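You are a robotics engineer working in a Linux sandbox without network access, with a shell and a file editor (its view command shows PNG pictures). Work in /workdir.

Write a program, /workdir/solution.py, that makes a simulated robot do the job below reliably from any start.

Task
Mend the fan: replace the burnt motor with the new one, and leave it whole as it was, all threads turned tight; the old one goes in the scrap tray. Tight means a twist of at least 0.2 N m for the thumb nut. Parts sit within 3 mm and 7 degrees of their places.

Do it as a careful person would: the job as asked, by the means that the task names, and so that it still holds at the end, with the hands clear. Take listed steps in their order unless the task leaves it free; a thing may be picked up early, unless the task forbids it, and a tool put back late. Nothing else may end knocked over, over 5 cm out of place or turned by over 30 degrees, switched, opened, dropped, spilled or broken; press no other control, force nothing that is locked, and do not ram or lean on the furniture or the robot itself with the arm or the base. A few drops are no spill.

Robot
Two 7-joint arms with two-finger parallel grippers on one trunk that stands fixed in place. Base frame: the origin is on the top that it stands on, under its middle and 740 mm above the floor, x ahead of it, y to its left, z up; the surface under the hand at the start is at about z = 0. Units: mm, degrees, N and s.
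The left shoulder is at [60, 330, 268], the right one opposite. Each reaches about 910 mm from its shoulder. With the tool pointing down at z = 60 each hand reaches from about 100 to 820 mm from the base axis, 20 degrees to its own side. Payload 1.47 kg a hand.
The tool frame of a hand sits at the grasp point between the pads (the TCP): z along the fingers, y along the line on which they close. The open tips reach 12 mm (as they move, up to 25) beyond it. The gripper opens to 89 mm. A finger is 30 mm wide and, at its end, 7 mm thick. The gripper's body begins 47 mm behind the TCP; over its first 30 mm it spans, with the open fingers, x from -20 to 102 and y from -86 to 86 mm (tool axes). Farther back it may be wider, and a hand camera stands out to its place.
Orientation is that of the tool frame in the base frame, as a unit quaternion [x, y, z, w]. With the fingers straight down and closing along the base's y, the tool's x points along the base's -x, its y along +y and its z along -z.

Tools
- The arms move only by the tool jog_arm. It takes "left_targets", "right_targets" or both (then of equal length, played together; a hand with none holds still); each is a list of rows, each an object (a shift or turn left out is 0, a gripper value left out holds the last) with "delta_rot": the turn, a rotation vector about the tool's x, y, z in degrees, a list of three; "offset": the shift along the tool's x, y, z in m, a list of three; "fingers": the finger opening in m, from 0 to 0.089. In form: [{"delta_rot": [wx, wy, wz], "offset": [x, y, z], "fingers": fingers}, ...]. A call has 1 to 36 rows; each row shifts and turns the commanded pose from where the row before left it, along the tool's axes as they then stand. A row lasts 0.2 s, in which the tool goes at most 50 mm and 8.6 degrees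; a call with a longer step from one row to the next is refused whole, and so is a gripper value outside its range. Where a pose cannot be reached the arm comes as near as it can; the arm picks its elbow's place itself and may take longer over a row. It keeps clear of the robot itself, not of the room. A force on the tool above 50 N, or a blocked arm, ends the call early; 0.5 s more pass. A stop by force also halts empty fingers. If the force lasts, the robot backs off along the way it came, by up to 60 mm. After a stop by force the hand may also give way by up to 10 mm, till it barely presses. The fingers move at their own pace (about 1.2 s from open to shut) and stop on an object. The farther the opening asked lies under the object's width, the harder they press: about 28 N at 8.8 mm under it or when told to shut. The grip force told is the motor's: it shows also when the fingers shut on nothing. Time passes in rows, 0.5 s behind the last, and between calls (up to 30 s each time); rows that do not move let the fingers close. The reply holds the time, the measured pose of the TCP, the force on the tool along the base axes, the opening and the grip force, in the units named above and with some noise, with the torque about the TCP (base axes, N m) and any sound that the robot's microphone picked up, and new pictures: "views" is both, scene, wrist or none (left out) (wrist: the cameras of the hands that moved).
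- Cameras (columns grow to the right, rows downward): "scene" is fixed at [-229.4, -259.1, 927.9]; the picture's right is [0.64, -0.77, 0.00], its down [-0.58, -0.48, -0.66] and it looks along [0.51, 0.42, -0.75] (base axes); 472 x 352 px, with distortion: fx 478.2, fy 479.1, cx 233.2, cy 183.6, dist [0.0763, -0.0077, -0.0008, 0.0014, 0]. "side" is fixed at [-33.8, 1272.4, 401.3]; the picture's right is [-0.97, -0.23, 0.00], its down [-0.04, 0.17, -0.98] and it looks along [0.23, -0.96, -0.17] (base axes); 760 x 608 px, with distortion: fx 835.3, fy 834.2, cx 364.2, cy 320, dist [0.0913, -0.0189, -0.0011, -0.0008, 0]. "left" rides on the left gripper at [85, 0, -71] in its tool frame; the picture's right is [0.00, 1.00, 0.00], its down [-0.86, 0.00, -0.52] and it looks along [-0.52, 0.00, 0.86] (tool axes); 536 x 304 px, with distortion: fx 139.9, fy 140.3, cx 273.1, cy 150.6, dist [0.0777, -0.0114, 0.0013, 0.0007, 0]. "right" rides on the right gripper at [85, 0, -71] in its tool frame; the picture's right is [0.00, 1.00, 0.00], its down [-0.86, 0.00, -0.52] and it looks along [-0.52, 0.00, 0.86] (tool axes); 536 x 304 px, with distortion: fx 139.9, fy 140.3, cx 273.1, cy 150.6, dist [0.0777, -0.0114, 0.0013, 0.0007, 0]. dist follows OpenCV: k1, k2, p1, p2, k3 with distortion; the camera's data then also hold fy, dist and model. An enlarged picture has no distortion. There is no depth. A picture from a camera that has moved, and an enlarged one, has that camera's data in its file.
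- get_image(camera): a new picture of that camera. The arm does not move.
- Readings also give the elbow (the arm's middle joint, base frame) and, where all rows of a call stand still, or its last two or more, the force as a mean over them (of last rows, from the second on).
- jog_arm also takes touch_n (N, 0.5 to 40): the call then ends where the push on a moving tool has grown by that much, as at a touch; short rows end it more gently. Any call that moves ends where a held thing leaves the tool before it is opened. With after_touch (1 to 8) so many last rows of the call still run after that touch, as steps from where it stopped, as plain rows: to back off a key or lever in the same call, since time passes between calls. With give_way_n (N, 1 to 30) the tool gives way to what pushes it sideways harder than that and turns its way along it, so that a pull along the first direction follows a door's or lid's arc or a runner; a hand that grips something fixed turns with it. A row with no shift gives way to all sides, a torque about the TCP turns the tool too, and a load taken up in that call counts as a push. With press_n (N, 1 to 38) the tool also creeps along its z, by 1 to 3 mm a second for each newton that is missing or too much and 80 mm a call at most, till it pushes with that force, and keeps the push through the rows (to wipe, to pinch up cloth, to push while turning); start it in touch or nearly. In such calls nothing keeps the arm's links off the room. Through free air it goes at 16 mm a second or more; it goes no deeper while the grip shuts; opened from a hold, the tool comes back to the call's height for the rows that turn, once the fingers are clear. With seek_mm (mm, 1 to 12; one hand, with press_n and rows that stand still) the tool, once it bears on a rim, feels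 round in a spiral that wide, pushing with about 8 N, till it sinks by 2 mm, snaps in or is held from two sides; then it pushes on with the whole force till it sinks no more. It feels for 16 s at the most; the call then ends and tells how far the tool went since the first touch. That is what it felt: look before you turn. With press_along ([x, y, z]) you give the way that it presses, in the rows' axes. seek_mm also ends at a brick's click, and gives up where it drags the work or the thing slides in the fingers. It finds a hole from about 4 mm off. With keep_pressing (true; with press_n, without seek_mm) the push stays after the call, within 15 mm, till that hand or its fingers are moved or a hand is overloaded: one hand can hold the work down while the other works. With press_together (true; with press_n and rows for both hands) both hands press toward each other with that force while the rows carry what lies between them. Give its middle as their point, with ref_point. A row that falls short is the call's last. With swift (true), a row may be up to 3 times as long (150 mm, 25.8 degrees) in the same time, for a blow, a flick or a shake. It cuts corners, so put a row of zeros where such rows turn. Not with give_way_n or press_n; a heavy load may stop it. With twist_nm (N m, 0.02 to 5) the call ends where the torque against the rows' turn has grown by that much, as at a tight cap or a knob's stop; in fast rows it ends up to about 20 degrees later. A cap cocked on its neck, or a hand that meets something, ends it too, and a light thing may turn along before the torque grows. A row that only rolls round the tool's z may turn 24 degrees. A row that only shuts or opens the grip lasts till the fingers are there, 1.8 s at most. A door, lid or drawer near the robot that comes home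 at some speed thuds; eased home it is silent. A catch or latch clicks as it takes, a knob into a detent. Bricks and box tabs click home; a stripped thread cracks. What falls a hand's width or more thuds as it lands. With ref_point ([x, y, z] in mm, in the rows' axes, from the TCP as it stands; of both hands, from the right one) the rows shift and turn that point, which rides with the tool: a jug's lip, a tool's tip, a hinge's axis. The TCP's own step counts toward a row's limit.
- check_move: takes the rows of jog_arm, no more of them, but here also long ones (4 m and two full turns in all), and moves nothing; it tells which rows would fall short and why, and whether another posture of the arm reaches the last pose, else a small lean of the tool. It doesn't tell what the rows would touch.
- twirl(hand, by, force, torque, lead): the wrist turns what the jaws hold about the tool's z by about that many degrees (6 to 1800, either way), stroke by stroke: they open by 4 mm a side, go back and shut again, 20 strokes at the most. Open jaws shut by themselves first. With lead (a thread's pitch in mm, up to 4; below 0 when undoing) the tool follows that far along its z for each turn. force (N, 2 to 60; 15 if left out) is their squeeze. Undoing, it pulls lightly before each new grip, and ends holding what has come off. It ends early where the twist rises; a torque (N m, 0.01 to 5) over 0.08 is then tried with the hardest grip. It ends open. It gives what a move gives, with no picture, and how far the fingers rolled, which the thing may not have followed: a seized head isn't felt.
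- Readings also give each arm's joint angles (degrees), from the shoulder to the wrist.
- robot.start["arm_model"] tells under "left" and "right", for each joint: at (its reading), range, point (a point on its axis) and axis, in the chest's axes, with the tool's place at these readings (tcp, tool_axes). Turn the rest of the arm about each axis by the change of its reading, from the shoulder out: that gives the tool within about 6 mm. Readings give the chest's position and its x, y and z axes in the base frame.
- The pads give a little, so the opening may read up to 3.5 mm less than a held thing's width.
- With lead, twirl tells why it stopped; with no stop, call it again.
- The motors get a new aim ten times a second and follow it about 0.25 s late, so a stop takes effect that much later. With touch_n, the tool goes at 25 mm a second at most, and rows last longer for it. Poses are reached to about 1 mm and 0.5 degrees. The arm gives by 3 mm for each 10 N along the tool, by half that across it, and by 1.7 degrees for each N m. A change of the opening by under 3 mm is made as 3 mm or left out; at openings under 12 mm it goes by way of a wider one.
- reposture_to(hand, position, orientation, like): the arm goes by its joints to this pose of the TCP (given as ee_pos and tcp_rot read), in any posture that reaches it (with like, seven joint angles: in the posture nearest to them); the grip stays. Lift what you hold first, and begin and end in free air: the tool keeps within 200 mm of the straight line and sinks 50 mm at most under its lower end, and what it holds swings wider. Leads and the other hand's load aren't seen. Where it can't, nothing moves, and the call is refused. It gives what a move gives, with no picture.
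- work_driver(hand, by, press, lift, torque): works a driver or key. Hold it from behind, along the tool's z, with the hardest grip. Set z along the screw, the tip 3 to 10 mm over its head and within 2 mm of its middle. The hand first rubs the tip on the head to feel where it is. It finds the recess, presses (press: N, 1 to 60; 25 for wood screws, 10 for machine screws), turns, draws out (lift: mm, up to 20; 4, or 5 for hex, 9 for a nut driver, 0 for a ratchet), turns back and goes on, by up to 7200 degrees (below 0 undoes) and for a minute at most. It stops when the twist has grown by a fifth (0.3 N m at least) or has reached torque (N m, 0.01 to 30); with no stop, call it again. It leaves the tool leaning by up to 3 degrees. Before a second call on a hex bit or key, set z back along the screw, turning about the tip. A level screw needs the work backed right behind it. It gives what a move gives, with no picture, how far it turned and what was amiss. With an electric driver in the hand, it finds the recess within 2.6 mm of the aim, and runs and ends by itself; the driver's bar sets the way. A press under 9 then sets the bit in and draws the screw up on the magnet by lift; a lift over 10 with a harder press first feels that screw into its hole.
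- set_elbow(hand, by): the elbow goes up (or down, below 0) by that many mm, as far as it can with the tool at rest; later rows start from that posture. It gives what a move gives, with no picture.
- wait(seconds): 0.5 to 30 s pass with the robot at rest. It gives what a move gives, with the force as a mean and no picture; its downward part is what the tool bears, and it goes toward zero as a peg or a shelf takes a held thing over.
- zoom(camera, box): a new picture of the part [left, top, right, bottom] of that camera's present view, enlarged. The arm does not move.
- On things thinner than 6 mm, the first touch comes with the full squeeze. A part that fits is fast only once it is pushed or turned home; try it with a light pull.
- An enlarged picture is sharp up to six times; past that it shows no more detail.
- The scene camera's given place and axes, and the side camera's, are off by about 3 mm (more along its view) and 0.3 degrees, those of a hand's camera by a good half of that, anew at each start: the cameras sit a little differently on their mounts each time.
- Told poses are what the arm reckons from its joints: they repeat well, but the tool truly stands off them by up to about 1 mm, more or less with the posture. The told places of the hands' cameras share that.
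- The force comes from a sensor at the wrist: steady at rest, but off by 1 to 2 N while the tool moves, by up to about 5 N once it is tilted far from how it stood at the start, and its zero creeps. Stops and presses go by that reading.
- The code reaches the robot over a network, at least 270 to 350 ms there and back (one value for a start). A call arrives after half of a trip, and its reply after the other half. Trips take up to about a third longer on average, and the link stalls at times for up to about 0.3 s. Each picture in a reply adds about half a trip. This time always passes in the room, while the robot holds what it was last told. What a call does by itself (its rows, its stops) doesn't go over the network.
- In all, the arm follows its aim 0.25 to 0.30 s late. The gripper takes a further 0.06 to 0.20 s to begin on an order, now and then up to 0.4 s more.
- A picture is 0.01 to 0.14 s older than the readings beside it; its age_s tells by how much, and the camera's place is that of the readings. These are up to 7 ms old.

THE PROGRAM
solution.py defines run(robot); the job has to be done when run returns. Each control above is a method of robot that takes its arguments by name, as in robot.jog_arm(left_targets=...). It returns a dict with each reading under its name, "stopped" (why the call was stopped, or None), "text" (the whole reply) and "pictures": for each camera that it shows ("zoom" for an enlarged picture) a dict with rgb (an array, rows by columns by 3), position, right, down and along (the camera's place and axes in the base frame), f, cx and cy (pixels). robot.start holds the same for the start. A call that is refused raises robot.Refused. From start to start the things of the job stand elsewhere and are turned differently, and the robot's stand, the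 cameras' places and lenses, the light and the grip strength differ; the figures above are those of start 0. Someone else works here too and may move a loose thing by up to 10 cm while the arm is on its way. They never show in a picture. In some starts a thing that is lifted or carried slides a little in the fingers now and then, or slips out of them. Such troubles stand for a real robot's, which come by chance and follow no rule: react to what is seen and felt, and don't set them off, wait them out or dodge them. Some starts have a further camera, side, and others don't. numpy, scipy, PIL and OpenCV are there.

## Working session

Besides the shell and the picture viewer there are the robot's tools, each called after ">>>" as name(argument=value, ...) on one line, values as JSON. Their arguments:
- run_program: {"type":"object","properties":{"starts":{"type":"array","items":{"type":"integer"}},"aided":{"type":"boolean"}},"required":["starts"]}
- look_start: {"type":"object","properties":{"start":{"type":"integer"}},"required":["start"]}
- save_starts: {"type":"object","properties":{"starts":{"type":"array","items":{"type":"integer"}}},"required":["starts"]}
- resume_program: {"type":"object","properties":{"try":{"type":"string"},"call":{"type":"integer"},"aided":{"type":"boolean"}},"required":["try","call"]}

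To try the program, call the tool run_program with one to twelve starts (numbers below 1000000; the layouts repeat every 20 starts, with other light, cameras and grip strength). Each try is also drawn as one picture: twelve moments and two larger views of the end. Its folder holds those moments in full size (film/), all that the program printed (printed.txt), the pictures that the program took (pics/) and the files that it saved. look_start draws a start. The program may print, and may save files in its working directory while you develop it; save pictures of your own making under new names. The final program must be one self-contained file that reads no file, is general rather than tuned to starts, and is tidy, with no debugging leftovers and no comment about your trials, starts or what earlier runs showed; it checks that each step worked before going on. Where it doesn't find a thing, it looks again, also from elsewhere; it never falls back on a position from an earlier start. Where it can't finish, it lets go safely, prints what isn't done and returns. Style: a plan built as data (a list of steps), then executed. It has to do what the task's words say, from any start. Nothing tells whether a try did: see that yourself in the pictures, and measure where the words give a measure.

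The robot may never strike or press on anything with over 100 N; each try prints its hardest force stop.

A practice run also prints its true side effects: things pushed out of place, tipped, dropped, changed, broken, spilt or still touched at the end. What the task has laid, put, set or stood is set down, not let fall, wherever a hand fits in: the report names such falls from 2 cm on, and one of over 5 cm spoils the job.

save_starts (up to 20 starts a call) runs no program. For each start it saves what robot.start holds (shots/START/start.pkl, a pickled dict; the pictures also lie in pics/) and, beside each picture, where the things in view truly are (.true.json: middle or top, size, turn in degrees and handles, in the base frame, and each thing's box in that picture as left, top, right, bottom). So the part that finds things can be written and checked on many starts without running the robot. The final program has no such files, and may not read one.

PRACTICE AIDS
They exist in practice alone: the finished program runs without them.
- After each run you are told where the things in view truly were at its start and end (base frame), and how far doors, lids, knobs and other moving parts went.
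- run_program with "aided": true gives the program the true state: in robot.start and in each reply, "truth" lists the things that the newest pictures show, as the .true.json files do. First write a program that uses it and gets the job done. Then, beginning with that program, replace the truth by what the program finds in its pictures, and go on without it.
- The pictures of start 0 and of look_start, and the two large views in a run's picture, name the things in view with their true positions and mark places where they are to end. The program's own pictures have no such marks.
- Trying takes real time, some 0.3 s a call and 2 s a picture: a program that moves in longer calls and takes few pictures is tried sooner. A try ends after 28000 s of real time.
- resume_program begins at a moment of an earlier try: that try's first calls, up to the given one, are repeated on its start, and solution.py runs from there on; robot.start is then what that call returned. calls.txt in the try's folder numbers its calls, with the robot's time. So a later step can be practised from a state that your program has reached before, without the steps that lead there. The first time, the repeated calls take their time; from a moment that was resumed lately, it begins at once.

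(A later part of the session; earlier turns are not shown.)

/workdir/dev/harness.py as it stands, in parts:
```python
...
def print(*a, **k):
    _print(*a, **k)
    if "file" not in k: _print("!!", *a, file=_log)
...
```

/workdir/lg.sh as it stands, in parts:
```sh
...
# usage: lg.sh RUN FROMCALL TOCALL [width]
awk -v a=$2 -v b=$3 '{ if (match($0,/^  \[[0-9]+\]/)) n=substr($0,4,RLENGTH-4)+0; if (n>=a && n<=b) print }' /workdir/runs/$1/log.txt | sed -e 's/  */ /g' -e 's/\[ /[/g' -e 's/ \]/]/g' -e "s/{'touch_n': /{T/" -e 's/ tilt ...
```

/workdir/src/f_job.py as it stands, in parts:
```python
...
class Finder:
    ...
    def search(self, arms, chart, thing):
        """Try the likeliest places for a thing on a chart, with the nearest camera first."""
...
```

```bash
cd /workdir; cat src/c_vision.py; ls runs | tail -30
```

```text
# -------------------------------------------------------------------------------------- vision

class View:
    """A picture with its camera.  Mount corrects the camera's told place (mm) and turn (degrees)."""

    def __init__(self, picture, mount=np.zeros(6), fingers=()):
        self.told = Pose(picture["position"], np.array([picture[k] for k in ("right", "down", "along")], float).T)
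        self.focal = np.array([picture["f"], picture.get("fy") or picture["f"]])
        self.centre = np.array([picture["cx"], picture["cy"]])
        self.distortion = picture.get("dist")
        self.rgb = np.asarray(picture["rgb"], np.float32)
        self.fingers = list(fingers)
        self.remount(mount)
        smooth = cv2.GaussianBlur(np.sqrt(self.rgb + 6), (0, 0), 0.9)
        self.slopes = [cv2.Sobel(smooth, -1, 1, 0) / 8, cv2.Sobel(smooth, -1, 0, 1) / 8]
        self.grain = max(0.04, float(np.median(np.linalg.norm(self.slopes[0], axis=2))))

    def remount(self, mount):
        self.camera = self.told * Pose(mount[:3], spin(*mount[3:]))
        self.eye = self.camera.t

    def project(self, points):
        local = self.camera.inverse(points)
        depth = np.maximum(local[..., 2], 1.0)
        x, y = local[..., 0] / depth, local[..., 1] / depth
        if self.distortion is not None:
            k1, k2, p1, p2 = self.distortion[:4]
            r2 = np.minimum(x * x + y * y, 5.0)
            gain = 1 + k1 * r2 + k2 * r2 * r2
            x, y = (x * gain + 2 * p1 * x * y + p2 * (r2 + 2 * x * x),
                    y * gain + 2 * p2 * x * y + p1 * (r2 + 2 * y * y))
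        return np.stack([x, y], -1) * self.focal + self.centre

    def shows(self, pixels):
        return ((pixels > 2) & (pixels < np.array(self.rgb.shape[1::-1]) - 3)).all(-1)

    @staticmethod
    def sample(image, pixels, outside=0.0):
        return cv2.remap(image, pixels.astype(np.float32), None, cv2.INTER_LINEAR, borderValue=outside)

    @lru_cache(maxsize=12)
    def colour(self, name):
        """How surely each pixel has the named colour, from 0 to 1; shadows hardly change it."""
        r, g, b = np.log(cv2.GaussianBlur(self.rgb, (0, 0), 0.8) + 8).transpose(2, 0, 1)
        mat = ramp(2 * g - r - b, 0.12, 0.22) * ramp(g - r, 0.0, 0.08)
        if name == "dark":
            return (1 - mat) * ramp(np.percentile(g, 70) - g, 0.5, 0.9).astype(np.float32)
        return {"mat": mat,
                "blue": ramp(b - r, 0.2, 0.45) * ramp(b - g, 0.06, 0.2),
                "red": ramp(r - g, 0.6, 1.0),
                "brass": ramp(np.minimum(r, g) - b, 0.2, 0.45) * ramp(g - r, -0.6, -0.4)}[name]

    def edges(self, shape, pose, others=()):
        """The visible edge points of a shape, their pixels, their normals in the picture, and
        by how many pixels each edge moves along its normal for a mm along each base axis."""
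        points, tangents = pose(shape.outline(pose.inverse(self.eye))), shape.tangents @ pose.R.T
        pixels = self.project(points)
        seen = self.shows(pixels)
        for body, place in [(shape, pose), *others, *self.fingers]:
            seen[seen] = ~body.hides(place.inverse(points[seen]), place.inverse(self.eye))
        points, pixels = points[seen], pixels[seen]
        normals = unit(self.project(points + 0.1 * tangents[seen]) - pixels)[:, ::-1] * [1, -1]
        gains = [((self.project(points + 0.1 * axis) - pixels) * normals).sum(1) * 10 for axis in np.eye(3)]
        return points, pixels, normals, np.stack(gains, 1)

    def profiles(self, pixels, normals, reach):
        """The strength, from 0 to 1, of edges with these normals, up to reach pixels to each side."""
        if not len(pixels):
            return np.zeros((0, 2 * reach + 1))
        track = pixels[:, None] + np.arange(-reach, reach + 1)[:, None] * normals[:, None]
        by_x, by_y = (self.sample(slope, track) for slope in self.slopes)
        nx, ny = normals[:, 0, None, None], normals[:, 1, None, None]
        strength = np.linalg.norm(by_x * nx + by_y * ny, axis=2) - 0.5 * np.linalg.norm(by_y * nx - by_x * ny, axis=2)
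        strength = np.maximum(0, strength - self.grain)
        return strength / (strength + 0.25 + 2 * self.grain)

    def nearest_edges(self, pixels, normals, reach=4):
        """How far along its normal the likeliest edge lies from each pixel, and its weight."""
        profiles = self.profiles(pixels, normals, reach + 1)
        before, here, after = profiles[:, :-2], profiles[:, 1:-1], profiles[:, 2:]
        offsets = np.arange(-reach, reach + 1) + (after - before) / np.maximum(4 * here - 2 * (before + after), 1e-6)
        weights = np.where((here > before) & (here >= after), here ** 2 / (1 + (offsets / (reach / 3)) ** 2) ** 2, 0)
        best = np.arange(len(pixels)), weights.argmax(1)
        return np.clip(offsets[best], -reach, reach), weights[best]


def moved(pose, change, pivot):
    """The pose shifted by change[:3] and turned about pivot by change[3:], both in base axes."""
    turn = spin(*change[3:])
    return Pose(pivot + change[:3] + turn @ (pose.t - pivot), turn @ pose.R)


def leverage(points, gains, pivot):
    """Pixels of edge movement for each mm of shift and each degree of turn about pivot."""
    return np.hstack([gains, np.radians(np.cross(points - pivot, gains))])


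def fit(view, shape, guess, play, others=(), axes=np.eye(3)):
    """Lay a shape on the picture's edges.  Play is how far it may shift along and turn about the
    given axes from the guess.  Returns its pose and how well the edges agree, from 0 to 1."""
    pose, pivot = guess, guess(shape.middle)
    scale = np.kron(np.eye(2), axes) * play
    trials = np.random.default_rng(0).uniform(-1, 1, (2500, 6))
    trials[0] = state = np.zeros(6)
    for spread in (1, 0.5, 0.2):
        points, pixels, normals, gains = view.edges(shape, pose, others)
        if len(points) < 12:
            return guess, 0.0
        shifts = spread * trials @ (leverage(points, gains, pivot) @ scale).T
        reach = int(min(np.abs(shifts).max(), 90)) + 1
        profiles = maximum_filter1d(view.profiles(pixels, normals, reach), 1 + 2 * int(shifts.std() / 6), axis=1)
        hits = profiles[np.arange(len(points)), np.clip(np.rint(shifts).astype(int), -reach, reach) + reach]
        scores = hits.mean(1) * (1 - 0.04 * ((state + spread * trials) ** 2)[:, np.nonzero(play)[0]].mean(1))
        state = state + spread * trials[scores.argmax()]
        pose = moved(guess, scale @ state, pivot)
    for reach in (6, 5, 4, 4, 3, 3):
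        points, pixels, normals, gains = view.edges(shape, pose, others)
        offsets, weights = view.nearest_edges(pixels, normals, reach)
        rows = leverage(points, gains, pivot) @ scale
        weighted = rows.T * weights * 60 / max(len(points), 60)
        state = state + np.linalg.solve(weighted @ rows + np.eye(6), weighted @ offsets - state)
        pose = moved(guess, scale @ state, pivot)
    return pose, agreement(view, shape, pose, others)


def agreement(view, shape, pose, others=()):
    """The share of a shape's visible edges that the picture has in the same place."""
    _, pixels, normals, _ = view.edges(shape, pose, others)
    return float(np.sum(ramp(view.nearest_edges(pixels, normals)[1], 0.02, 0.1)) / max(len(pixels), 20))


def likeness(view, shape, pose):
    """How well a picture has the colours of a shape that stands on the bare mat, from 0 to 1."""
    score = 1.0
    for name, points in shape.colours.items():
        found = view.sample(view.colour("mat" if name == "solid" else name), view.project(pose(points))[None]).mean()
        score *= 1 - found if name == "solid" else found
    return float(score)


def calibrate(views, shape, pose):
    """Work out a hand camera's mount from views of one thing that stands on the table.
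    Returns the mount and the thing's pose."""
    doubt = np.array([2, 2, 2, 0.2, 0.2, 0.2, 50, 50, 0.3, 0.05, 0.05, 20])
    starts = [fit(view, shape, pose, [5, 5, 0, 0, 0, 2])[0] for view in views]
    state = np.zeros(12)
    for round_ in range(10):
        normal, pull = np.eye(12), -state
        place = moved(pose, (doubt * state)[6:], pose.t)
        for view, start in zip(views, starts):
            matched = start if round_ == 0 else place
            points, pixels, normals, gains = view.edges(shape, matched)
            offsets, weights = view.nearest_edges(pixels, normals)
            offsets = offsets + ((points - place(matched.inverse(points))) * gains).sum(1)
            by_camera = -leverage(points, gains, view.eye) @ np.kron(np.eye(2), view.camera.R)
            rows = np.hstack([by_camera, leverage(points, gains, pose.t)]) * doubt
            weighted = rows.T * weights * 100 / max(len(points), 100)
            normal, pull = normal + weighted @ rows, pull + weighted @ offsets
        state = state + np.linalg.solve(normal, pull)
        for view in views:
            view.remount((doubt * state)[:6])
    return (doubt * state)[:6], moved(pose, (doubt * state)[6:], pose.t)


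class Chart:
    """The colours that some views show, laid out on a grid over the table at any height."""

    def __init__(self, views, low, high, cell):
        self.views, self.low, self.cell, self.layers = views, np.array(low, float), cell, {}
        axes = [np.arange(a, b, cell) for a, b in zip(low, high)]
        self.grid = np.stack(np.meshgrid(*axes, indexing="ij"), -1)

    def layer(self, name, z):
        """Bare mat counts where any view shows it, behind or under a cell; 'solid' is where
        none shows it behind.  Unseen cells are 0."""
        if (name, z) not in self.layers:
            points = np.dstack([self.grid, np.full(self.grid.shape[:2], z)])
            colour = "mat" if name == "solid" else name
            found = np.max([v.sample(v.colour(colour), v.project(points), -1.0) for v in self.views], 0)
            found = np.where(found < 0, 0, 1 - found if name == "solid" else found)
            self.layers[name, z] = np.maximum(found, self.layer(name, 0)) if name == "mat" and z else found
        return self.layers[name, z]

    def lookup(self, layer, points):
        cells = np.clip(np.rint((points[:, :2] - self.low) / self.cell).astype(int), 0, np.array(layer.shape) - 1)
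        return layer[tuple(cells.T)]

    def search(self, shape, z=0.0, count=3):
        """The likeliest poses of a shape that stands upright at height z, as (score, pose)."""
        margin = int(max(np.abs(p[:, :2]).max() for p in shape.colours.values()) * 1.5 / self.cell) + 1
        rows, columns = self.grid.shape[:2]
        padded = {(name, h): np.pad(self.layer(name, z + h), margin)
                  for name, points in shape.colours.items() for h in set(points[:, 2])}
        best, best_yaw = np.zeros((2, rows, columns))
        for yaw in np.arange(0, shape.period, max(3.0, np.degrees(1.5 * self.cell / shape.radius))):
            score = 1.0
            for name, points in shape.colours.items():
                cells = margin + np.rint(upright(yaw=yaw)(points)[:, :2] / self.cell).astype(int)
                score = score * sum(padded[name, h][i:i + rows, j:j + columns]
                                    for (i, j), h in zip(cells, points[:, 2])) / len(points)
            best_yaw[score > best] = yaw
            best = np.maximum(best, score)
        best, found = cv2.GaussianBlur(best, (0, 0), 1.0), []
        for _ in range(count):
            cell = np.unravel_index(best.argmax(), best.shape)
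            found.append((float(best[cell]), upright(*self.grid[cell], z, best_yaw[cell])))
            best[np.linalg.norm(self.grid - self.grid[cell], axis=2) < shape.radius] = 0
        return found
020_start0
020_start14
021_start0
021_start1
021_start14
021_start16
021_start17
021_start18
021_start19
021_start2
021_start5
021_start9
022_start14
023_start14
024_start14
025_start18
026_start18
027_start18
029_start0
029_start1
029_start11
029_start13
029_start14
029_start18
029_start19
029_start2
029_start3
029_start5
029_start7
029_start9
```

```bash
cd /workdir; for s in 2 7 18 19; do echo "=== $s"; grep -n -B6 -A3 "left the tool\|slipped" runs/029_start$s/log.txt | sed -e 's/  */ /g' -e 's/\[ /[/g' | cut -c1-260; done
```

```text
=== 2
301- [280] t=628 r jog_2 [0.0] p=[179.6 65.4 82.9] y-28 l0.2 F=[0.2 -1. 0.2] T=-0.01 w=24.3 g=27.8 j=[43 4 30 140 -4 37 104] 
302- [281] t=633 r jog_23 {'twist_nm': 0.15} p=[179.5 65.8 83. ] y148 l0.3 F=[0.8 0.3 0.4] T=0.00 w=24.3 g=28.0 j=[33 4 40 140 -4 37 -72] 
303- [282] t=635 r jog_2 [0.0368] p=[179.5 65.8 82.9] y148 l0.2 F=[0.7 0.3 0.2] T=0.00 w=37.2 g=0.0 j=[33 4 40 140 -4 37 -72] 
304- [283] t=637 r jog_5 p=[179.3 65.8 82.6] y60 l0.2 F=[0.8 0.4 -0.1] T=0.00 w=37.2 g=0.0 j=[38 4 35 140 -4 37 16] 
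305- [284] t=638 r jog_1 p=[179.3 65.2 89.2] y60 l0.1 F=[0.8 0.2 0. ] T=0.00 w=37.2 g=0.2 j=[38 3 35 140 -3 38 15] 
306- [285] t=640 r jog_2 [0.0] p=[179.4 65.2 88.9] y60 l0.1 F=[0.9 0.3 0.1] T=-0.01 w=24.9 g=27.9 j=[38 3 35 140 -3 38 15] 
307: [286] t=643 r jog_15 {'touch_n': 4} p=[179.6 65.8 100.1] y60 l0.0 F=[0.8 0.4 0.3] T=0.00 w=0.0 g=17.4 j=[38 1 35 139 -1 40 14] stopped in row 13 (right hand): the held thing left the tool 
308:!! Beginning a step again: the second nut slipped out of the fingers
309- [287] t=645 r jog_2 [0.014] p=[179.7 65.9 100.2] y60 l0.1 F=[0.7 0.2 0. ] T=0.00 w=14.1 g=0.0 j=[38 1 35 139 -1 40 14] 
310- [288] t=647 r jog_5 {'touch_n': 12} p=[179.7 65.6 111.9] y60 l0.1 F=[0.9 0.1 -0.1] T=0.00 w=14.1 g=0.0 j=[38 0 35 138 0 42 13] 
311- [289] t=649 r jog_5 p=[179. 65.5 205.3] y60 l0.1 F=[0.8 0.3 0.1] T=0.00 w=14.1 g=0.0 j=[38 -11 33 131 7 59 7] 
=== 7
198- [176] t=370 l jog_4 p=[180.1 8.2 82.8] y-60 l0.2 F=[0.1 0.1 0. ] T=0.00 w=36.5 g=0.1 j=[71 -9 -2 154 -1 35 10] 
199- [177] t=372 l jog_1 p=[179.9 8.6 89.4] y-60 l0.1 F=[0. 0.3 -0.3] T=0.00 w=36.5 g=0.1 j=[71 -10 -2 154 -1 36 10] 
200- [178] t=374 l jog_2 [0.0] p=[179.9 8.7 89.1] y-60 l0.3 F=[-0.1 0.2 -0.3] T=-0.01 w=24.5 g=28.4 j=[71 -10 -2 154 -1 36 10] 
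201- [179] t=377 l jog_15 {'touch_n': 4} p=[180. 8.6 102.9] y-60 l0.3 F=[0.2 0.2 -0.6] T=0.01 w=24.5 g=27.0 j=[71 -12 -1 153 -1 39 10] 
202- [180] t=379 l jog_5 {'touch_n': 12} p=[179.8 8.7 115.4] y-60 l0.3 F=[0. -0.1 -0.5] T=0.00 w=24.5 g=27.6 j=[71 -14 -1 152 -1 42 10] 
203- [181] t=381 l jog_5 p=[179.7 8.7 205.5] y-60 l0.2 F=[0.1 0.2 -0.3] T=0.00 w=23.5 g=0.6 j=[73 -23 -3 144 -2 60 11] heard: thud
204:!! Beginning a step again: the first nut slipped out of the fingers
205- fit confirm #182 frame s=0.86 like=0.81 [179.8 62.4 -0. ] y0.1 d=[-0.1 0. 0. ] [0. -0. 0.1] ERR [-0.2 0.4 -0. ] 0.1 tilt 0
206- fit sits #183 first nut s=0.18 like=0.00 [179.3 7.5 51.9] y0.1 d=[-0.6 -0.9 -0. ] [0. -0. -0.] ERR [13.3 -37.5 0.9] 0.1 tilt 176
207- fit sits #183 first nut s=0.14 like=0.00 [178.2 8. 59.8] y0.1 d=[-1.7 -0.4 2.8] [-0.2 -0.1 0. ] ERR [12.2 -37. 8.8] 0.1 tilt 176
208- fit confirm #184 first nut s=0.16 like=0.00 [179.7 18.9 0. ] y0.1 d=[-0. 10.2 0. ] [0. 0. 0.] ERR [13.7 -26.1 -51. ] 0.1 tilt 176
209- search ['NUT'] [(0.27, [164.0, 161.0], 0), (0.27, [178.0, 159.0], 0), (0.19, [152.0, 157.0], 0)]
210- fit confirm #186 second nut s=0.00 like=0.36 [163.7 160.7 0. ] y-0.0 d=[0. 0. 0.] [0. 0. 0.] ERR [-16.3 44.7 -52. ] 0.0 tilt 0
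211- fit confirm #187 second nut s=0.00 like=0.23 [177.7 158.7 0. ] y-0.0 d=[0. 0. 0.] [0. 0. 0.] ERR [-2.3 42.7 -52. ] 0.0 tilt 0
212- fit confirm #188 second nut s=0.00 like=0.21 [151.7 156.7 0. ] y-0.0 d=[0. 0. 0.] [0. 0. 0.] ERR [-28.3 40.7 -52. ] 0.0 tilt 0
213: [189] t=386 l jog_1 p=[179.8 8.6 205.2] y-60 l0.2 F=[0.1 0.2 -0.3] T=0.01 w=0.0 g=22.5 j=[73 -23 -3 144 -2 60 11] stopped in row 1 (left hand): the held thing left the tool 
214:!! Beginning a step again: the left arm was stopped: stopped in row 1 (left hand): the held thing left the tool; the commanded pose is now the measured one
215-== unscrew ['second nut'] call 189 real 624 cpu 11
216- [190] t=388 l repo p=[179.9 8.3 379.6] y-60 l0.3 F=[0.2 -0.1 -0.3] T=0.00 w=0.0 g=22.5 j=[71 -25 -1 116 -1 89 10] 
217- [191] t=390 l repo {'LIKE': [88, -14, -63, 104, -5, 91, 31]} p=[445.5 182.4 337.6] y3 l10.6 F=[-0.4 -0.3 -0.1] T=0.01 w=0.0 g=22.8 j=[83 -12 -59 104 -3 90 29] 
--
542- [498] t=1018 l jog_1 p=[182.6 62.5 75.7] y180 l0.3 F=[-1. 0.5 3.9] T=0.01 w=18.0 g=28.3 j=[65 -17 1 163 1 34 -115] 
543- [499] t=1019 l jog_8 {'touch_n': 4} p=[182.5 62.8 75.7] y180 l0.3 F=[-0.4 0.4 -0.1] T=0.01 w=18.0 g=27.5 j=[65 -18 1 164 1 34 -115] stopped in row 3 (left hand): TOUCH 
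544- [500] t=1020 l jog_1 p=[181.9 63. 75.9] y180 l0.2 F=[-0.2 1.4 4.4] T=0.00 w=18.0 g=27.8 j=[64 -18 1 163 0 34 -115] 
545- [501] t=1021 l jog_1 p=[182.5 62.4 75.9] y180 l0.1 F=[-1.8 0.9 6. ] T=0.00 w=18.0 g=28.0 j=[64 -17 1 163 0 34 -115] 
546- [502] t=1022 l jog_1 p=[182.5 62.5 75.9] y-180 l0.3 F=[0.2 -0.2 5.1] T=0.02 w=18.0 g=28.3 j=[64 -18 1 164 0 34 -115] 
547- [503] t=1039 l jog_2 {'press_n': 8, 'seek_mm': 4, 'press_along': [0.003999980000100001, 0.0019999900000500005, 0.9999900000500002]} p=[182.5 62.9 77.4] y178 l0.8 F=[-1.7 -3.9 7.8] T=0.03 w=4.1 g=25.6 j=[65 -18 1 164 1 34 -117] the left tool went since the
548:!! Beginning a step again: the grommet slipped out of the fingers
549- [504] t=1042 l jog_2 [0.0181] p=[182.5 62.8 77.3] y178 l0.8 F=[0. 0.4 -0.3] T=0.00 w=18.0 g=0.0 j=[65 -18 1 164 1 33 -117] 
550- [505] t=1043 l jog_5 {'touch_n': 12} p=[181.4 67.7 83.6] y179 l0.4 F=[-0.2 0.5 -0.5] T=0.01 w=18.0 g=0.1 j=[64 -20 1 164 0 36 -116] 
551- [506] t=1046 l jog_7 p=[181.4 66.4 205.4] y179 l0.3 F=[-0.1 0.5 -0.7] T=0.01 w=18.0 g=0.1 j=[64 -35 1 152 0 63 -116] 
=== 18
366- fit confirm #353 frame s=0.88 like=0.91 [181.5 6.6 -0. ] y-0.2 d=[0. -0. 0.] [-0. 0. -0.] ERR [0.5 -0.4 -0. ] -0.2 tilt 0
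367- [355] t=734 r jog_3 p=[203.6 6.2 117.8] y0 l20.0 F=[1.1 0.1 0. ] T=0.01 w=58.0 g=0.1 j=[43 -2 15 138 21 56 44] 
368- [356] t=738 r jog_19 {'touch_n': 6} p=[203.3 6.8 42.3] y0 l20.0 F=[0.9 0.2 0.3] T=0.01 w=58.0 g=0.1 j=[43 9 16 141 22 43 41] 
369- [357] t=739 r jog_1 p=[203.5 6.8 42.6] y0 l19.9 F=[1. 0.3 0.3] T=0.02 w=58.0 g=0.0 j=[43 9 16 141 22 43 41] 
370- [358] t=741 r jog_2 [0.0] p=[203.5 6.9 42.6] y0 l19.9 F=[1.2 0.5 0.6] T=0.03 w=45.9 g=27.4 j=[43 9 16 141 22 43 41] 
371- [359] t=743 r jog_5 {'touch_n': 9} p=[203.2 6.5 53.3] y0 l19.9 F=[0.9 0.4 -2.2] T=0.02 w=45.9 g=1.0 j=[43 7 16 141 22 45 42] 
372:!! Beginning a step again: the burnt motor slipped out of the fingers
373- [360] t=745 r jog_5 {'touch_n': 12} p=[203.4 6.6 64.6] y0 l19.9 F=[0.7 0.4 -2.6] T=0.01 w=45.9 g=27.8 j=[43 5 16 141 22 47 42] 
374- [361] t=747 r jog_8 p=[203.8 6.4 204.9] y-0 l19.9 F=[0.9 0.3 -2.7] T=0.01 w=45.9 g=27.2 j=[41 -11 15 132 20 72 47] 
375- fit confirm #362 frame s=0.91 like=0.89 [181.1 6.3 -0. ] y-0.3 d=[-0.4 -0.4 0. ] [-0. 0. -0.1] ERR [1.1 0.3 -0. ] -0.3 tilt 0
=== 19
485- fit confirm #473 first nut s=0.87 like=0.99 [153. -184.3 0. ] y0.1 d=[-0.2 0.5 0. ] [0. 0. 0.] ERR [0. 1.7 0. ] 0.1 tilt 0
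486- [475] t=956 l jog_2 p=[153.5 -184.2 57.1] y-60 l0.1 F=[0.5 0.4 -0.3] T=0.02 w=36.5 g=0.1 j=[77 24 3 116 -2 40 21] 
487- [476] t=958 l jog_7 {'touch_n': 6} p=[153.3 -184.4 30.4] y-60 l0.1 F=[0.3 0.8 -0.3] T=0.03 w=36.5 g=0.0 j=[77 27 3 116 -2 37 22] 
488- [477] t=960 l jog_1 p=[153.3 -184.5 30.7] y-60 l0.2 F=[0.4 0.9 -0.3] T=0.03 w=36.5 g=0.0 j=[77 27 3 116 -2 37 22] 
489- [478] t=961 l jog_2 [0.0] p=[153.3 -184.4 30.6] y-60 l0.1 F=[0.3 1. -0.3] T=0.03 w=24.0 g=27.6 j=[77 27 3 116 -2 37 22] 
490- [479] t=963 l jog_5 {'touch_n': 12} p=[153.3 -184.3 43. ] y-60 l0.2 F=[0.2 0.9 -1.1] T=0.03 w=24.0 g=28.1 j=[77 25 3 116 -2 38 22] 
491: [480] t=966 l jog_9 p=[152.8 -184.1 205.4] y-60 l0.2 F=[-0.1 0.5 -0.3] T=0.02 w=0.0 g=14.9 j=[75 11 5 107 -1 62 21] stopped in row 9 (left hand): the held thing left the tool heard: thud
492:!! Beginning a step again: the first nut slipped out of the fingers
493- fit confirm #481 frame s=0.89 like=0.70 [178.1 -38. -0. ] y-0.6 d=[0.2 -0.5 0. ] [-0. 0. -0.] ERR [1.1 0. -0. ] 0.4 tilt 0
494- fit sits #482 first nut s=0.21 like=0.00 [176.2 -93.7 51.7] y-0.6 d=[-1.3 -1.8 -0.3] [0.1 -0. -0. ] ERR [-39.8 90.3 51.7] 0.4 tilt 0
495- fit sits #482 first nut s=0.26 like=0.00 [174.4 -94. 48.1] y-0.6 l5.2 d=[-3.2 -2.1 -8.9] [-0.3 5.2 0. ] ERR [-41.6 90. 48.1] 0.4 tilt 0
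```

```bash
cd /workdir; ls runs/029_start19 | head -30; for s in 2 7 18 19; do echo "=== $s"; cat runs/029_start$s/printed.txt | cut -c1-250; done
```

```text
calls.txt
film
film.png
fits.pkl
log.txt
pics
printed.txt
solution.py
state_0010.pkl
state_0029.pkl
state_0075.pkl
state_0079.pkl
state_0102.pkl
state_0106.pkl
state_0205.pkl
state_0299.pkl
state_0322.pkl
state_0345.pkl
state_0365.pkl
state_0409.pkl
state_0435.pkl
state_0468.pkl
state_0485.pkl
=== 2
Beginning a step again: the left arm was stopped: stopped (left hand): the force on the tool passed its limit at 79 N (the readings are from after the stop); the commanded pose is now the measured one
Beginning a step again: the left arm was stopped: stopped (left hand): the force on the tool passed its limit at 50 N (the readings are from after the stop); the commanded pose is now the measured one
Beginning a step again: the second nut slipped out of the fingers
Beginning a step again: the second nut has been moved
Beginning a step again: the bridge sits tight
Beginning a step again: the right arm was stopped: stopped (right hand): the arm was blocked (hand on something outside); the commanded pose is now the measured one
Beginning a step again: the right arm was stopped: stopped (right hand): the force on the tool passed its limit at 59 N (the readings are from after the stop); the commanded pose is now the measured one
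Beginning a step again: the second nut has been moved
Beginning a step again: no hand can get at the second nut
Beginning a step again: no hand can get at the second nut
Beginning a step again: no hand can get at the second nut
Beginning a step again: no hand can get at the second nut
Beginning a step again: no hand can get at the second nut
Giving up: no hand can get at the second nut
Not done: screw on second nut; put in wheel; snap on guard; clear hands
=== 7
Beginning a step again: the first nut slipped out of the fingers
Beginning a step again: the left arm was stopped: stopped in row 1 (left hand): the held thing left the tool; the commanded pose is now the measured one
Beginning a step again: the fingers met something on their way to the bridge
Beginning a step again: the fingers met something on their way to the bridge
Beginning a step again: the left arm has no clear way
Beginning a step again: the left arm has no clear way
Beginning a step again: the grommet slipped out of the fingers
Traceback (most recent call last):
  File "solution.py", line 1605, in run
    job.carry_out(step, names)
    ~~~~~~~~~~~~~^^^^^^^^^^^^^
  File "solution.py", line 1679, in _carried
    try: return _carry_out(self, step, names)
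                ~~~~~~~~~~^^^^^^^^^^^^^^^^^^^
  File "solution.py", line 1561, in carry_out
    return step(self, *(self.things[name] for name in names))
  File "solution.py", line 1506, in put_in
    arm, _ = self.offer(part)
             ~~~~~~~~~~^^^^^^
  File "solution.py", line 1483, in offer
    self.fetch(part, seats)
    ~~~~~~~~~~^^^^^^^^^^^^^
  File "solution.py", line 1331, in fetch
    if self.room.best_place(part, places, arm, arm.grip, arm.flipped)[1]:
                                               ^^^^^^^^
AttributeError: 'NoneType' object has no attribute 'grip'
=== 18
Beginning a step again: the left arm was stopped: stopped (left hand): the force on the tool passed its limit at 67 N (the readings are from after the stop); the commanded pose is now the measured one
Beginning a step again: the left arm was stopped: stopped (left hand): the force on the tool passed its limit at 50 N (the readings are from after the stop); the commanded pose is now the measured one
Beginning a step again: the burnt motor slipped out of the fingers
Beginning a step again: the burnt motor is not to be found
Beginning a step again: the burnt motor is not to be found
Beginning a step again: the burnt motor has been moved
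Beginning a step again: no hand can get at the burnt motor
Beginning a step again: no hand can get at the burnt motor
Giving up: no hand can get at the burnt motor
Not done: scrap burnt motor; put in new motor; put in grommet; put in bridge; screw on first nut; screw on second nut; put in wheel; snap on guard; clear hands
=== 19
Beginning a step again: the first nut slipped out of the fingers
Beginning a step again: the first nut has been moved
Beginning a step again: no hand can get at the first nut
Beginning a step again: no hand can get at the first nut
Beginning a step again: no hand can get at the first nut
Beginning a step again: no hand can get at the first nut
Giving up: no hand can get at the first nut
Not done: screw on first nut; screw on second nut; put in wheel; snap on guard; clear hands
```

```bash
cd /workdir; cat > dev/slips.py <<'E'
import re,sys,glob
for f in sorted(glob.glob(f'runs/{sys.argv[1]}_start*/log.txt')):
    step=''; last={}; n=0; held={}
    out=[]
    for l in open(f):
        if l.startswith('=='): step=l[3:].split(' call')[0]
        m=re.match(r'\s+\[(\d+)\] t=(\d+) (\w) (\S+) (.*?)p=\[(.*?)\].* w=([\d.]+) g=([\d.]+)',l)
        if not m: continue
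        c,t,s,what,opt,p,w,g=m.groups(); w=float(w); g=float(g)
        if '[0.0]' in opt: held[s]=(w,int(t),p) if w>5 else None; continue
        if re.search(r'\[0\.\d+\]',opt): held[s]=None; continue
        if held.get(s) and (g<22 or abs(w-held[s][0])>1.5 or 'thud' in l):
            out.append(f"   {step} [{c}] {what} dt={int(t)-held[s][1]} p={' '.join(p.split())} from {' '.join(held[s][2].split())} w={held[s][0]}->{w} g={g} {'thud' if 'thud' in l else ''}")
            held[s]=(w,)+held[s][1:] if w>3 else None
    print(f, c); print('\n'.join(out[:14]))
E
python dev/slips.py 029; python dev/slips.py 021
```

```text
runs/029_start0/log.txt 862
   put_in ['grommet'] [401] jog_34 dt=18 p=182. 112. 65. from 299.7 -114.9 27.2 w=13.5->24.7 g=27.9 
runs/029_start1/log.txt 381

runs/029_start11/log.txt 516

runs/029_start13/log.txt 428

runs/029_start14/log.txt 910
   take_off ['grommet'] [329] jog_21 dt=5 p=181. -140.5 114.9 from 181. -140.7 64.9 w=24.8->24.8 g=11.2 
   put_in ['grommet'] [423] jog_34 dt=23 p=179.6 -141.2 65.5 from 214.8 -281.4 27.5 w=14.0->24.8 g=27.6 
runs/029_start18/log.txt 572
   scrap ['burnt motor'] [359] jog_5 dt=2 p=203.2 6.5 53.3 from 203.5 6.9 42.6 w=45.9->45.9 g=1.0 
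runs/029_start19/log.txt 488
   put_in ['grommet'] [426] jog_34 dt=17 p=178.3 -40.6 71.2 from 236.6 107.5 27.6 w=13.6->24.8 g=27.9 
   screw_on ['first nut'] [480] jog_9 dt=5 p=152.8 -184.1 205.4 from 153.3 -184.4 30.6 w=24.0->0.0 g=14.9 thud
runs/029_start2/log.txt 637
   unscrew ['second nut'] [286] jog_15 dt=3 p=179.6 65.8 100.1 from 179.4 65.2 88.9 w=24.9->0.0 g=17.4 
   put_in ['grommet'] [460] jog_34 dt=17 p=178.7 11.2 70.4 from 257.2 -194.7 27.2 w=13.7->24.9 g=28.0 
runs/029_start3/log.txt 819
   put_in ['grommet'] [423] jog_34 dt=22 p=177.8 -39.1 69.7 from 445.9 280. 27. w=14.4->24.2 g=27.8 
runs/029_start5/log.txt 438

runs/029_start7/log.txt 506
   unscrew ['first nut'] [181] jog_5 dt=7 p=179.7 8.7 205.5 from 179.9 8.7 89.1 w=24.5->23.5 g=0.6 thud
   unscrew ['first nut'] [189] jog_1 dt=12 p=179.8 8.6 205.2 from 179.9 8.7 89.1 w=23.5->0.0 g=22.5 
   put_in ['grommet'] [472] jog_9 dt=5 p=506.9 319.7 205. from 507.8 320. 27.2 w=13.7->15.1 g=16.7 
   put_in ['grommet'] [478] jog_34 dt=18 p=180.6 63.5 78.4 from 507.8 320. 27.2 w=15.1->18.5 g=27.9 
   put_in ['grommet'] [503] jog_2 dt=84 p=182.5 62.9 77.4 from 507.8 320. 27.2 w=18.5->4.1 g=25.6 
runs/029_start9/log.txt 807
   put_in ['grommet'] [410] jog_34 dt=20 p=179.2 68.8 65.3 from 362.3 -34.3 27.3 w=14.0->24.7 g=27.9 
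runs/021_start0/log.txt 507

runs/021_start1/log.txt 65

runs/021_start14/log.txt 116

runs/021_start16/log.txt 453

runs/021_start17/log.txt 563

runs/021_start18/log.txt 245

runs/021_start19/log.txt 124

runs/021_start2/log.txt 236

runs/021_start5/log.txt 60

runs/021_start9/log.txt 640
```

```bash
cd /workdir; for s in 0 2 3 7 9 14 19; do echo "== $s"; grep "fit check_grip" runs/029_start$s/log.txt | sed -e 's/  */ /g' -e 's/\[ /[/g' | awk 'NR%2==0' | cut -c1-200; done
```

```text
== 0
 fit check_grip #373 new motor s=0.87 like=0.23 [183.1 112.6 166.5] y0.4 d=[-1.5 1.3 -0.4] [0.2 -0.2 -0.1] ERR [2.1 1.6 0.5] 0.4 tilt 0
 fit check_grip #428 bridge s=0.98 like=0.22 [182.6 112.7 176.6] y0.5 l0.4 d=[0.2 1.3 -0.3] [-0.4 0.1 0.1] ERR [1.6 0.7 0.6] 0.5 tilt 0
 fit check_grip #461 first nut s=0.79 like=0.24 [183.7 59.5 175.2] y0.3 l3.3 d=[2.1 1.2 -1.6] [2.6 -1.9 -0. ] ERR [1.7 0.5 1.2] 0.3 tilt 0
 fit check_grip #699 second nut s=0.88 like=0.54 [184.5 165.9 174.9] y-0.5 d=[0.6 1. -0.7] [-0.1 0.4 0. ] ERR [1.5 -0.1 0.9] 0.5 tilt 0
 fit check_grip #804 wheel s=0.79 like=0.41 [182.8 111.5 162.1] y71.3 l0.5 d=[-0.3 1.3 -1.1] [-0.2 0.6 0.5] ERR [1.4 0.3 1.1] 0.3 tilt 0
 fit check_grip #835 guard s=0.92 like=0.37 [181.1 111.4 166.3] y-0.9 d=[-0.2 0.1 -0.2] [-0.2 -0. -0.3] ERR [0.1 0.4 0.3] 0.1 tilt 0
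== 2
 fit check_grip #425 new motor s=0.89 like=0.24 [180.9 12.1 159.3] y-0.2 l2.7 d=[-0.9 0.6 7.6] [0.2 2.6 -0.1] ERR [-0.1 0.1 1.3] -0.2 tilt 3
 fit check_grip #483 bridge s=0.74 like=0.23 [178. 11.1 176. ] y0.1 l0.3 d=[0.8 0.2 -0.3] [-0.4 -0. -0.3] ERR [-1. -0.9 -0. ] 0.1 tilt 0
 fit check_grip #511 first nut s=0.89 like=0.35 [178.8 -42.1 175.2] y120.2 d=[0.3 0.1 -0.9] [-0.1 -0.2 -0. ] ERR [-0.2 -0.1 1.2] 0.2 tilt 0
== 3
 fit check_grip #388 new motor s=0.84 like=0.18 [179. -38.1 166.8] y1.0 l0.7 d=[-0.3 -0. -0.5] [0. -0.9 0.3] ERR [-0. 0.2 0.8] -0.0 tilt 0
 fit check_grip #450 bridge s=0.94 like=0.29 [177.4 -39. 172.4] y0.5 d=[-0.7 0.1 3.2] [0.3 0. 0.2] ERR [-0.6 1. -1.6] 0.5 tilt 0
 fit check_grip #482 first nut s=0.82 like=0.19 [177.7 -93.7 175.8] y0.1 l3.4 d=[0.1 0.4 -2.4] [-2.9 -1.8 -0. ] ERR [-0.3 -0.7 1.8] 0.1 tilt 0
 fit check_grip #633 second nut s=0.79 like=0.24 [180. 14.7 175. ] y-2.9 l3.3 d=[2.2 0.7 -1.3] [-2.5 -1.9 0. ] ERR [-0. -1.3 1. ] 0.1 tilt 0
 fit check_grip #750 wheel s=0.83 like=0.47 [174.8 -35.8 160.6] y1.0 d=[1.6 -0.1 -0.4] [0.2 0.2 4.2] ERR [-1.5 0. -0.4] -1.0 tilt 0
 fit check_grip #786 guard s=0.89 like=0.43 [176.6 -35.2 167.1] y-2.9 l0.3 d=[0.3 -0.5 -1. ] [0. -0.1 -0.2] ERR [0.6 0.8 1.1] 0.1 tilt 0
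== 7
 fit check_grip #392 new motor s=0.81 like=0.20 [180.6 62.2 166.5] y0.6 l0.9 d=[0. 0.8 0.6] [-0.1 0.9 0.1] ERR [-0.4 -0.8 0.5] 0.6 tilt 0
== 9
 fit check_grip #379 new motor s=0.83 like=0.08 [176.5 67.2 168.8] y-0.3 l1.2 d=[-1.3 -0.4 -0.2] [0.2 1.3 0.1] ERR [-1.5 0.2 0.8] -0.3 tilt 0
 fit check_grip #435 bridge s=0.96 like=0.23 [180.2 67.9 174.5] y0.0 d=[0.2 1. 2.1] [-0.1 -0. -0.1] ERR [1.2 0.9 -1.5] 0.0 tilt 0
 fit check_grip #463 first nut s=0.81 like=0.36 [180. 15.4 175. ] y59.8 l3.3 d=[1.1 0.9 -0.7] [0.1 -3.4 0. ] ERR [2. 2.4 1. ] -0.2 tilt 0
 fit check_grip #567 second nut s=0.79 like=0.31 [180.7 122.9 174.1] y119.7 l3.3 d=[1.3 1.3 -0.5] [-2.7 -1.5 -0. ] ERR [1.7 1.9 1.1] -0.3 tilt 0
 fit check_grip #687 wheel s=0.84 like=0.61 [179.1 68.8 161.1] y-1.2 d=[-0.1 0.4 -0.7] [0.1 0.3 -0.3] ERR [-0.3 0.6 1.1] -1.2 tilt 0
 fit check_grip #734 guard s=0.92 like=0.50 [178.3 68.3 166.9] y-0.9 l0.5 d=[0.1 0.4 -0.1] [0.2 0.3 -0.1] ERR [0.3 0.3 -0.1] 0.1 tilt 0
 fit check_grip #741 guard s=0.92 like=0.50 [178.3 68.7 167.3] y-0.9 l0.4 d=[0.4 0.4 -0.9] [0.2 0.2 -0. ] ERR [-0.7 0.7 0.3] 0.1 tilt 0
 fit check_grip #773 guard s=0.88 like=0.56 [177.5 70.3 167.1] y-0.7 d=[-2. -0.9 -0.7] [0. -0.3 0.3] ERR [-0.5 1.3 1.1] -0.7 tilt 0
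== 14
 fit check_grip #384 new motor s=0.88 like=0.19 [181.3 -141.9 165.4] y-0.9 l0.4 d=[-1.4 -0.1 1.9] [-0.1 -0.1 0.2] ERR [1.3 -1.2 -0.6] 0.1 tilt 0
 fit check_grip #451 bridge s=0.88 like=0.17 [181.5 -140.5 175.1] y-0.5 d=[0. -0.2 -0.1] [0.1 0. -0.1] ERR [-0.5 0.5 0.1] -0.5 tilt 0
 fit check_grip #479 first nut s=0.76 like=0.17 [180.8 -194.6 174.3] y-0.7 l0.5 d=[-0.6 -0.3 -0.7] [0.6 0.2 -0. ] ERR [-0.2 0.4 0.3] 0.3 tilt 1
 fit check_grip #630 second nut s=0.80 like=0.21 [181.6 -84.8 174. ] y58.4 d=[-0.3 -0.6 -0.1] [-0. -0.2 -0. ] ERR [-0.4 0.2 0. ] 0.4 tilt 1
 fit check_grip #764 wheel s=0.78 like=0.46 [180.9 -137.3 161.7] y69.4 l0.6 d=[0.5 0.9 -0.9] [0.1 0.4 -0.1] ERR [-0.6 -0.6 1.7] -0.6 tilt 0
 fit check_grip #792 guard s=0.74 like=0.29 [179.6 -137.3 167.3] y-1.4 d=[-0.3 -0.3 -0.9] [0.1 -0.1 0.6] ERR [-0.4 -0.3 1.3] -4.4 tilt 0
 fit check_grip #810 guard s=0.73 like=0.22 [182.5 -138.9 168.2] y1.5 d=[-1.1 -0.3 -1.1] [0.3 0.6 1.7] ERR [-0.5 0.1 1.2] -5.5 tilt 0
 fit check_grip #840 guard s=0.88 like=0.51 [183. -137.7 167.4] y-2.6 l0.3 d=[-0.7 -0.7 -1.1] [-0.2 -0.1 0.1] ERR [0. 0.3 1.4] 0.4 tilt 0
 fit check_grip #847 guard s=0.89 like=0.50 [182.8 -137.1 166.8] y-2.7 l0.5 d=[-0.3 -0.5 -0.4] [-0.4 -0.2 -0. ] ERR [-0.2 -0.1 0.8] 0.3 tilt 0
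 fit check_grip #877 guard s=0.90 like=0.39 [183. -138. 167.6] y-3.1 d=[-0.6 0.4 -0.9] [-0. 0.3 -0.4] ERR [1. 0. 1.6] -0.1 tilt 0
== 19
 fit check_grip #385 new motor s=0.87 like=0.19 [181.4 -37.7 165.6] y0.1 l0.8 d=[-0.6 0.5 1.5] [-0.1 0.9 0.2] ERR [0.4 -0.7 1.6] 0.1 tilt 1
 fit check_grip #455 bridge s=0.85 like=0.28 [178.4 -39.6 175.2] y-0.6 l0.3 d=[-1.3 -0.8 0.5] [-0.1 -0. -0.2] ERR [0.4 0.4 0.2] -0.6 tilt 0
```

```bash
cd /workdir; cat dev/base.py; ls runs/029_start7/pics | sed -n 1,200p | grep -v json | tr '\n' ' '; python -c "
import json,glob
f=sorted(glob.glob('shots/0/pics/*scene*.true.json'))[0]
print(json.dumps(json.load(open(f)))[:3500])"
```

```text
import pickle, sys, glob, time, json, os
for f in sorted(glob.glob('/workdir/src/[a-f]_*.py')): exec(compile(open(f).read(), f, 'exec'))
np.set_printoptions(precision=2, suppress=True, linewidth=200)
_src=open('/workdir/dev/dims.py').read()
exec(_src[_src.index('def L(n)'):])
def start_of(s): return pickle.load(open(f'/workdir/shots/{s}/start.pkl','rb'))
def truth_of(s):
    out={}
    for f in glob.glob(f'/workdir/shots/{s}/pics/*.true.json'):
        d=json.load(open(f))
        for t in (d if isinstance(d,list) else d['things']): out.setdefault(t['name'],t)
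    return out
def pics_of(run):
    """call number -> picture dict"""
    run='/workdir/runs/'+run
    calls=[int(l.split()[0]) for l in open(run+'/calls.txt') if l.split()[-1] in('zoom','get_image')]
    files=sorted((f for f in glob.glob(run+'/pics/*.png') if not os.path.basename(f).startswith('000')),key=lambda f:int(os.path.basename(f).split('_')[0]))
    if int(os.path.basename(run)[:3])<=24:
        for k in [int(l.split(']')[0][3:]) for l in open(run+'/log.txt') if 'REFUSED' in l]: calls=[c+(c>=k) for c in calls]
    if len(calls)!=len(files): print('pictures',len(calls),len(files))
    return dict(zip(calls,files))
def pic(f):
    d=json.load(open(f[:-4]+'.json')); d['rgb']=cv2.imread(f)[:,:,::-1]; return d
def fits_of(run):
    P=pics_of(run); out=[]
    for r in pickle.load(open(f'/workdir/runs/{run}/fits.pkl','rb')):
        if r['who']=='calibrate' or r['n'] not in P: continue
        r['file']=P[r['n']]; r['run']=run; out.append(r)
    return out
def load_fit(r):
    v=View(pic(r['file']),fingers=[(gripper(round(2*o)) if 0 else gripper(round(r.get('opening',0))),Pose(t,R)) for o,t,R in r['fingers']]); v.camera=Pose(*r['camera']); v.eye=v.camera.t
    return v,globals()[r['shape']],Pose(*r['guess']),Pose(*r['pose']),[(globals()[s],Pose(t,R)) for s,t,R in r['others'] if s]
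000_left.png 000_right.png 000_scene.png 000_side.png 007_left.png 008_right.png 009_zoom.png 011_zoom.png 012_zoom.png 018_zoom.png 019_zoom.png 022_zoom.png 023_zoom.png 031_zoom.png 032_zoom.png 035_zoom.png 036_zoom.png 040_zoom.png 056_zoom.png 077_left.png 078_right.png 088_zoom.png 090_zoom.png 091_zoom.png 095_zoom.png 107_left.png 108_right.png 118_zoom.png 120_zoom.png 121_zoom.png 125_zoom.png 220_zoom.png 221_zoom.png 222_zoom.png 223_zoom.png 224_zoom.png 225_zoom.png 226_zoom.png 235_zoom.png 325_left.png 326_right.png 335_zoom.png 338_zoom.png 351_zoom.png 358_zoom.png 368_left.png 369_right.png 378_zoom.png 381_zoom.png 393_left.png 394_right.png 402_zoom.png 406_zoom.png 418_zoom.png 432_zoom.png 434_zoom.png 443_zoom.png 444_zoom.png 456_zoom.png 457_zoom.png 464_zoom.png 466_zoom.png 536_left.png 537_right.png 546_zoom.png 550_zoom.png 552_zoom.png 562_zoom.png 578_zoom.png 596_zoom.png 597_zoom.png {"time_s": 0.0, "things": [{"name": "new motor", "centre": [321.0, 282.0, 41.0], "size": [46.0, 71.0, 82.0], "yaw": -164.0, "tilt": 0, "foot_top_z": [0.0, 82.0], "box": [189, 172, 223, 204]}, {"name": "motor bridge", "centre": [180.0, 110.0, 46.0], "size": [132.0, 34.0, 12.0], "yaw": -90.0, "tilt": 0, "foot_top_z": [40.0, 52.0], "box": [193, 241, 251, 283]}, {"name": "fan wheel", "centre": [181.0, 109.0, 86.0], "size": [108.0, 108.0, 31.0], "yaw": -90.0, "tilt": 0, "foot_top_z": [70.0, 101.0], "box": [194, 232, 246, 275]}, {"name": "thumb nut", "centre": [180.0, 164.0, 60.0], "size": [25.0, 24.0, 17.0], "yaw": -90.0, "tilt": 0, "foot_top_z": [52.0, 69.0], "box": [196, 236, 209, 248]}, {"name": "thumb nut", "centre": [180.0, 56.0, 60.0], "size": [25.0, 24.0, 17.0], "yaw": -90.0, "tilt": 0, "foot_top_z": [52.0, 69.0], "box": [235, 265, 247, 278]}, {"name": "fan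 guard", "centre": [180.0, 110.0, 112.0], "size": [155.0, 155.0, 27.0], "yaw": -90.0, "tilt": 0, "foot_top_z": [98.0, 125.0], "box": [168, 203, 273, 295]}, {"name": "burnt motor", "centre": [194.0, 110.0, 47.0], "size": [46.0, 71.0, 82.0], "yaw": -90.0, "tilt": 0, "foot_top_z": [6.0, 88.0], "box": [207, 251, 241, 280]}, {"name": "leaflet", "centre": [503.0, 170.0, 133.0], "size": [420.0, 193.0, 265.0], "yaw": -97.0, "tilt": 0, "foot_top_z": [0.0, 265.0], "box": [203, 43, 388, 246]}, {"name": "fan frame", "centre": [180.0, 110.0, 53.0], "size": [170.0, 170.0, 106.0], "yaw": -90.0, "tilt": 0, "foot_top_z": [0.0, 106.0], "box": [167, 211, 275, 317]}]}
```

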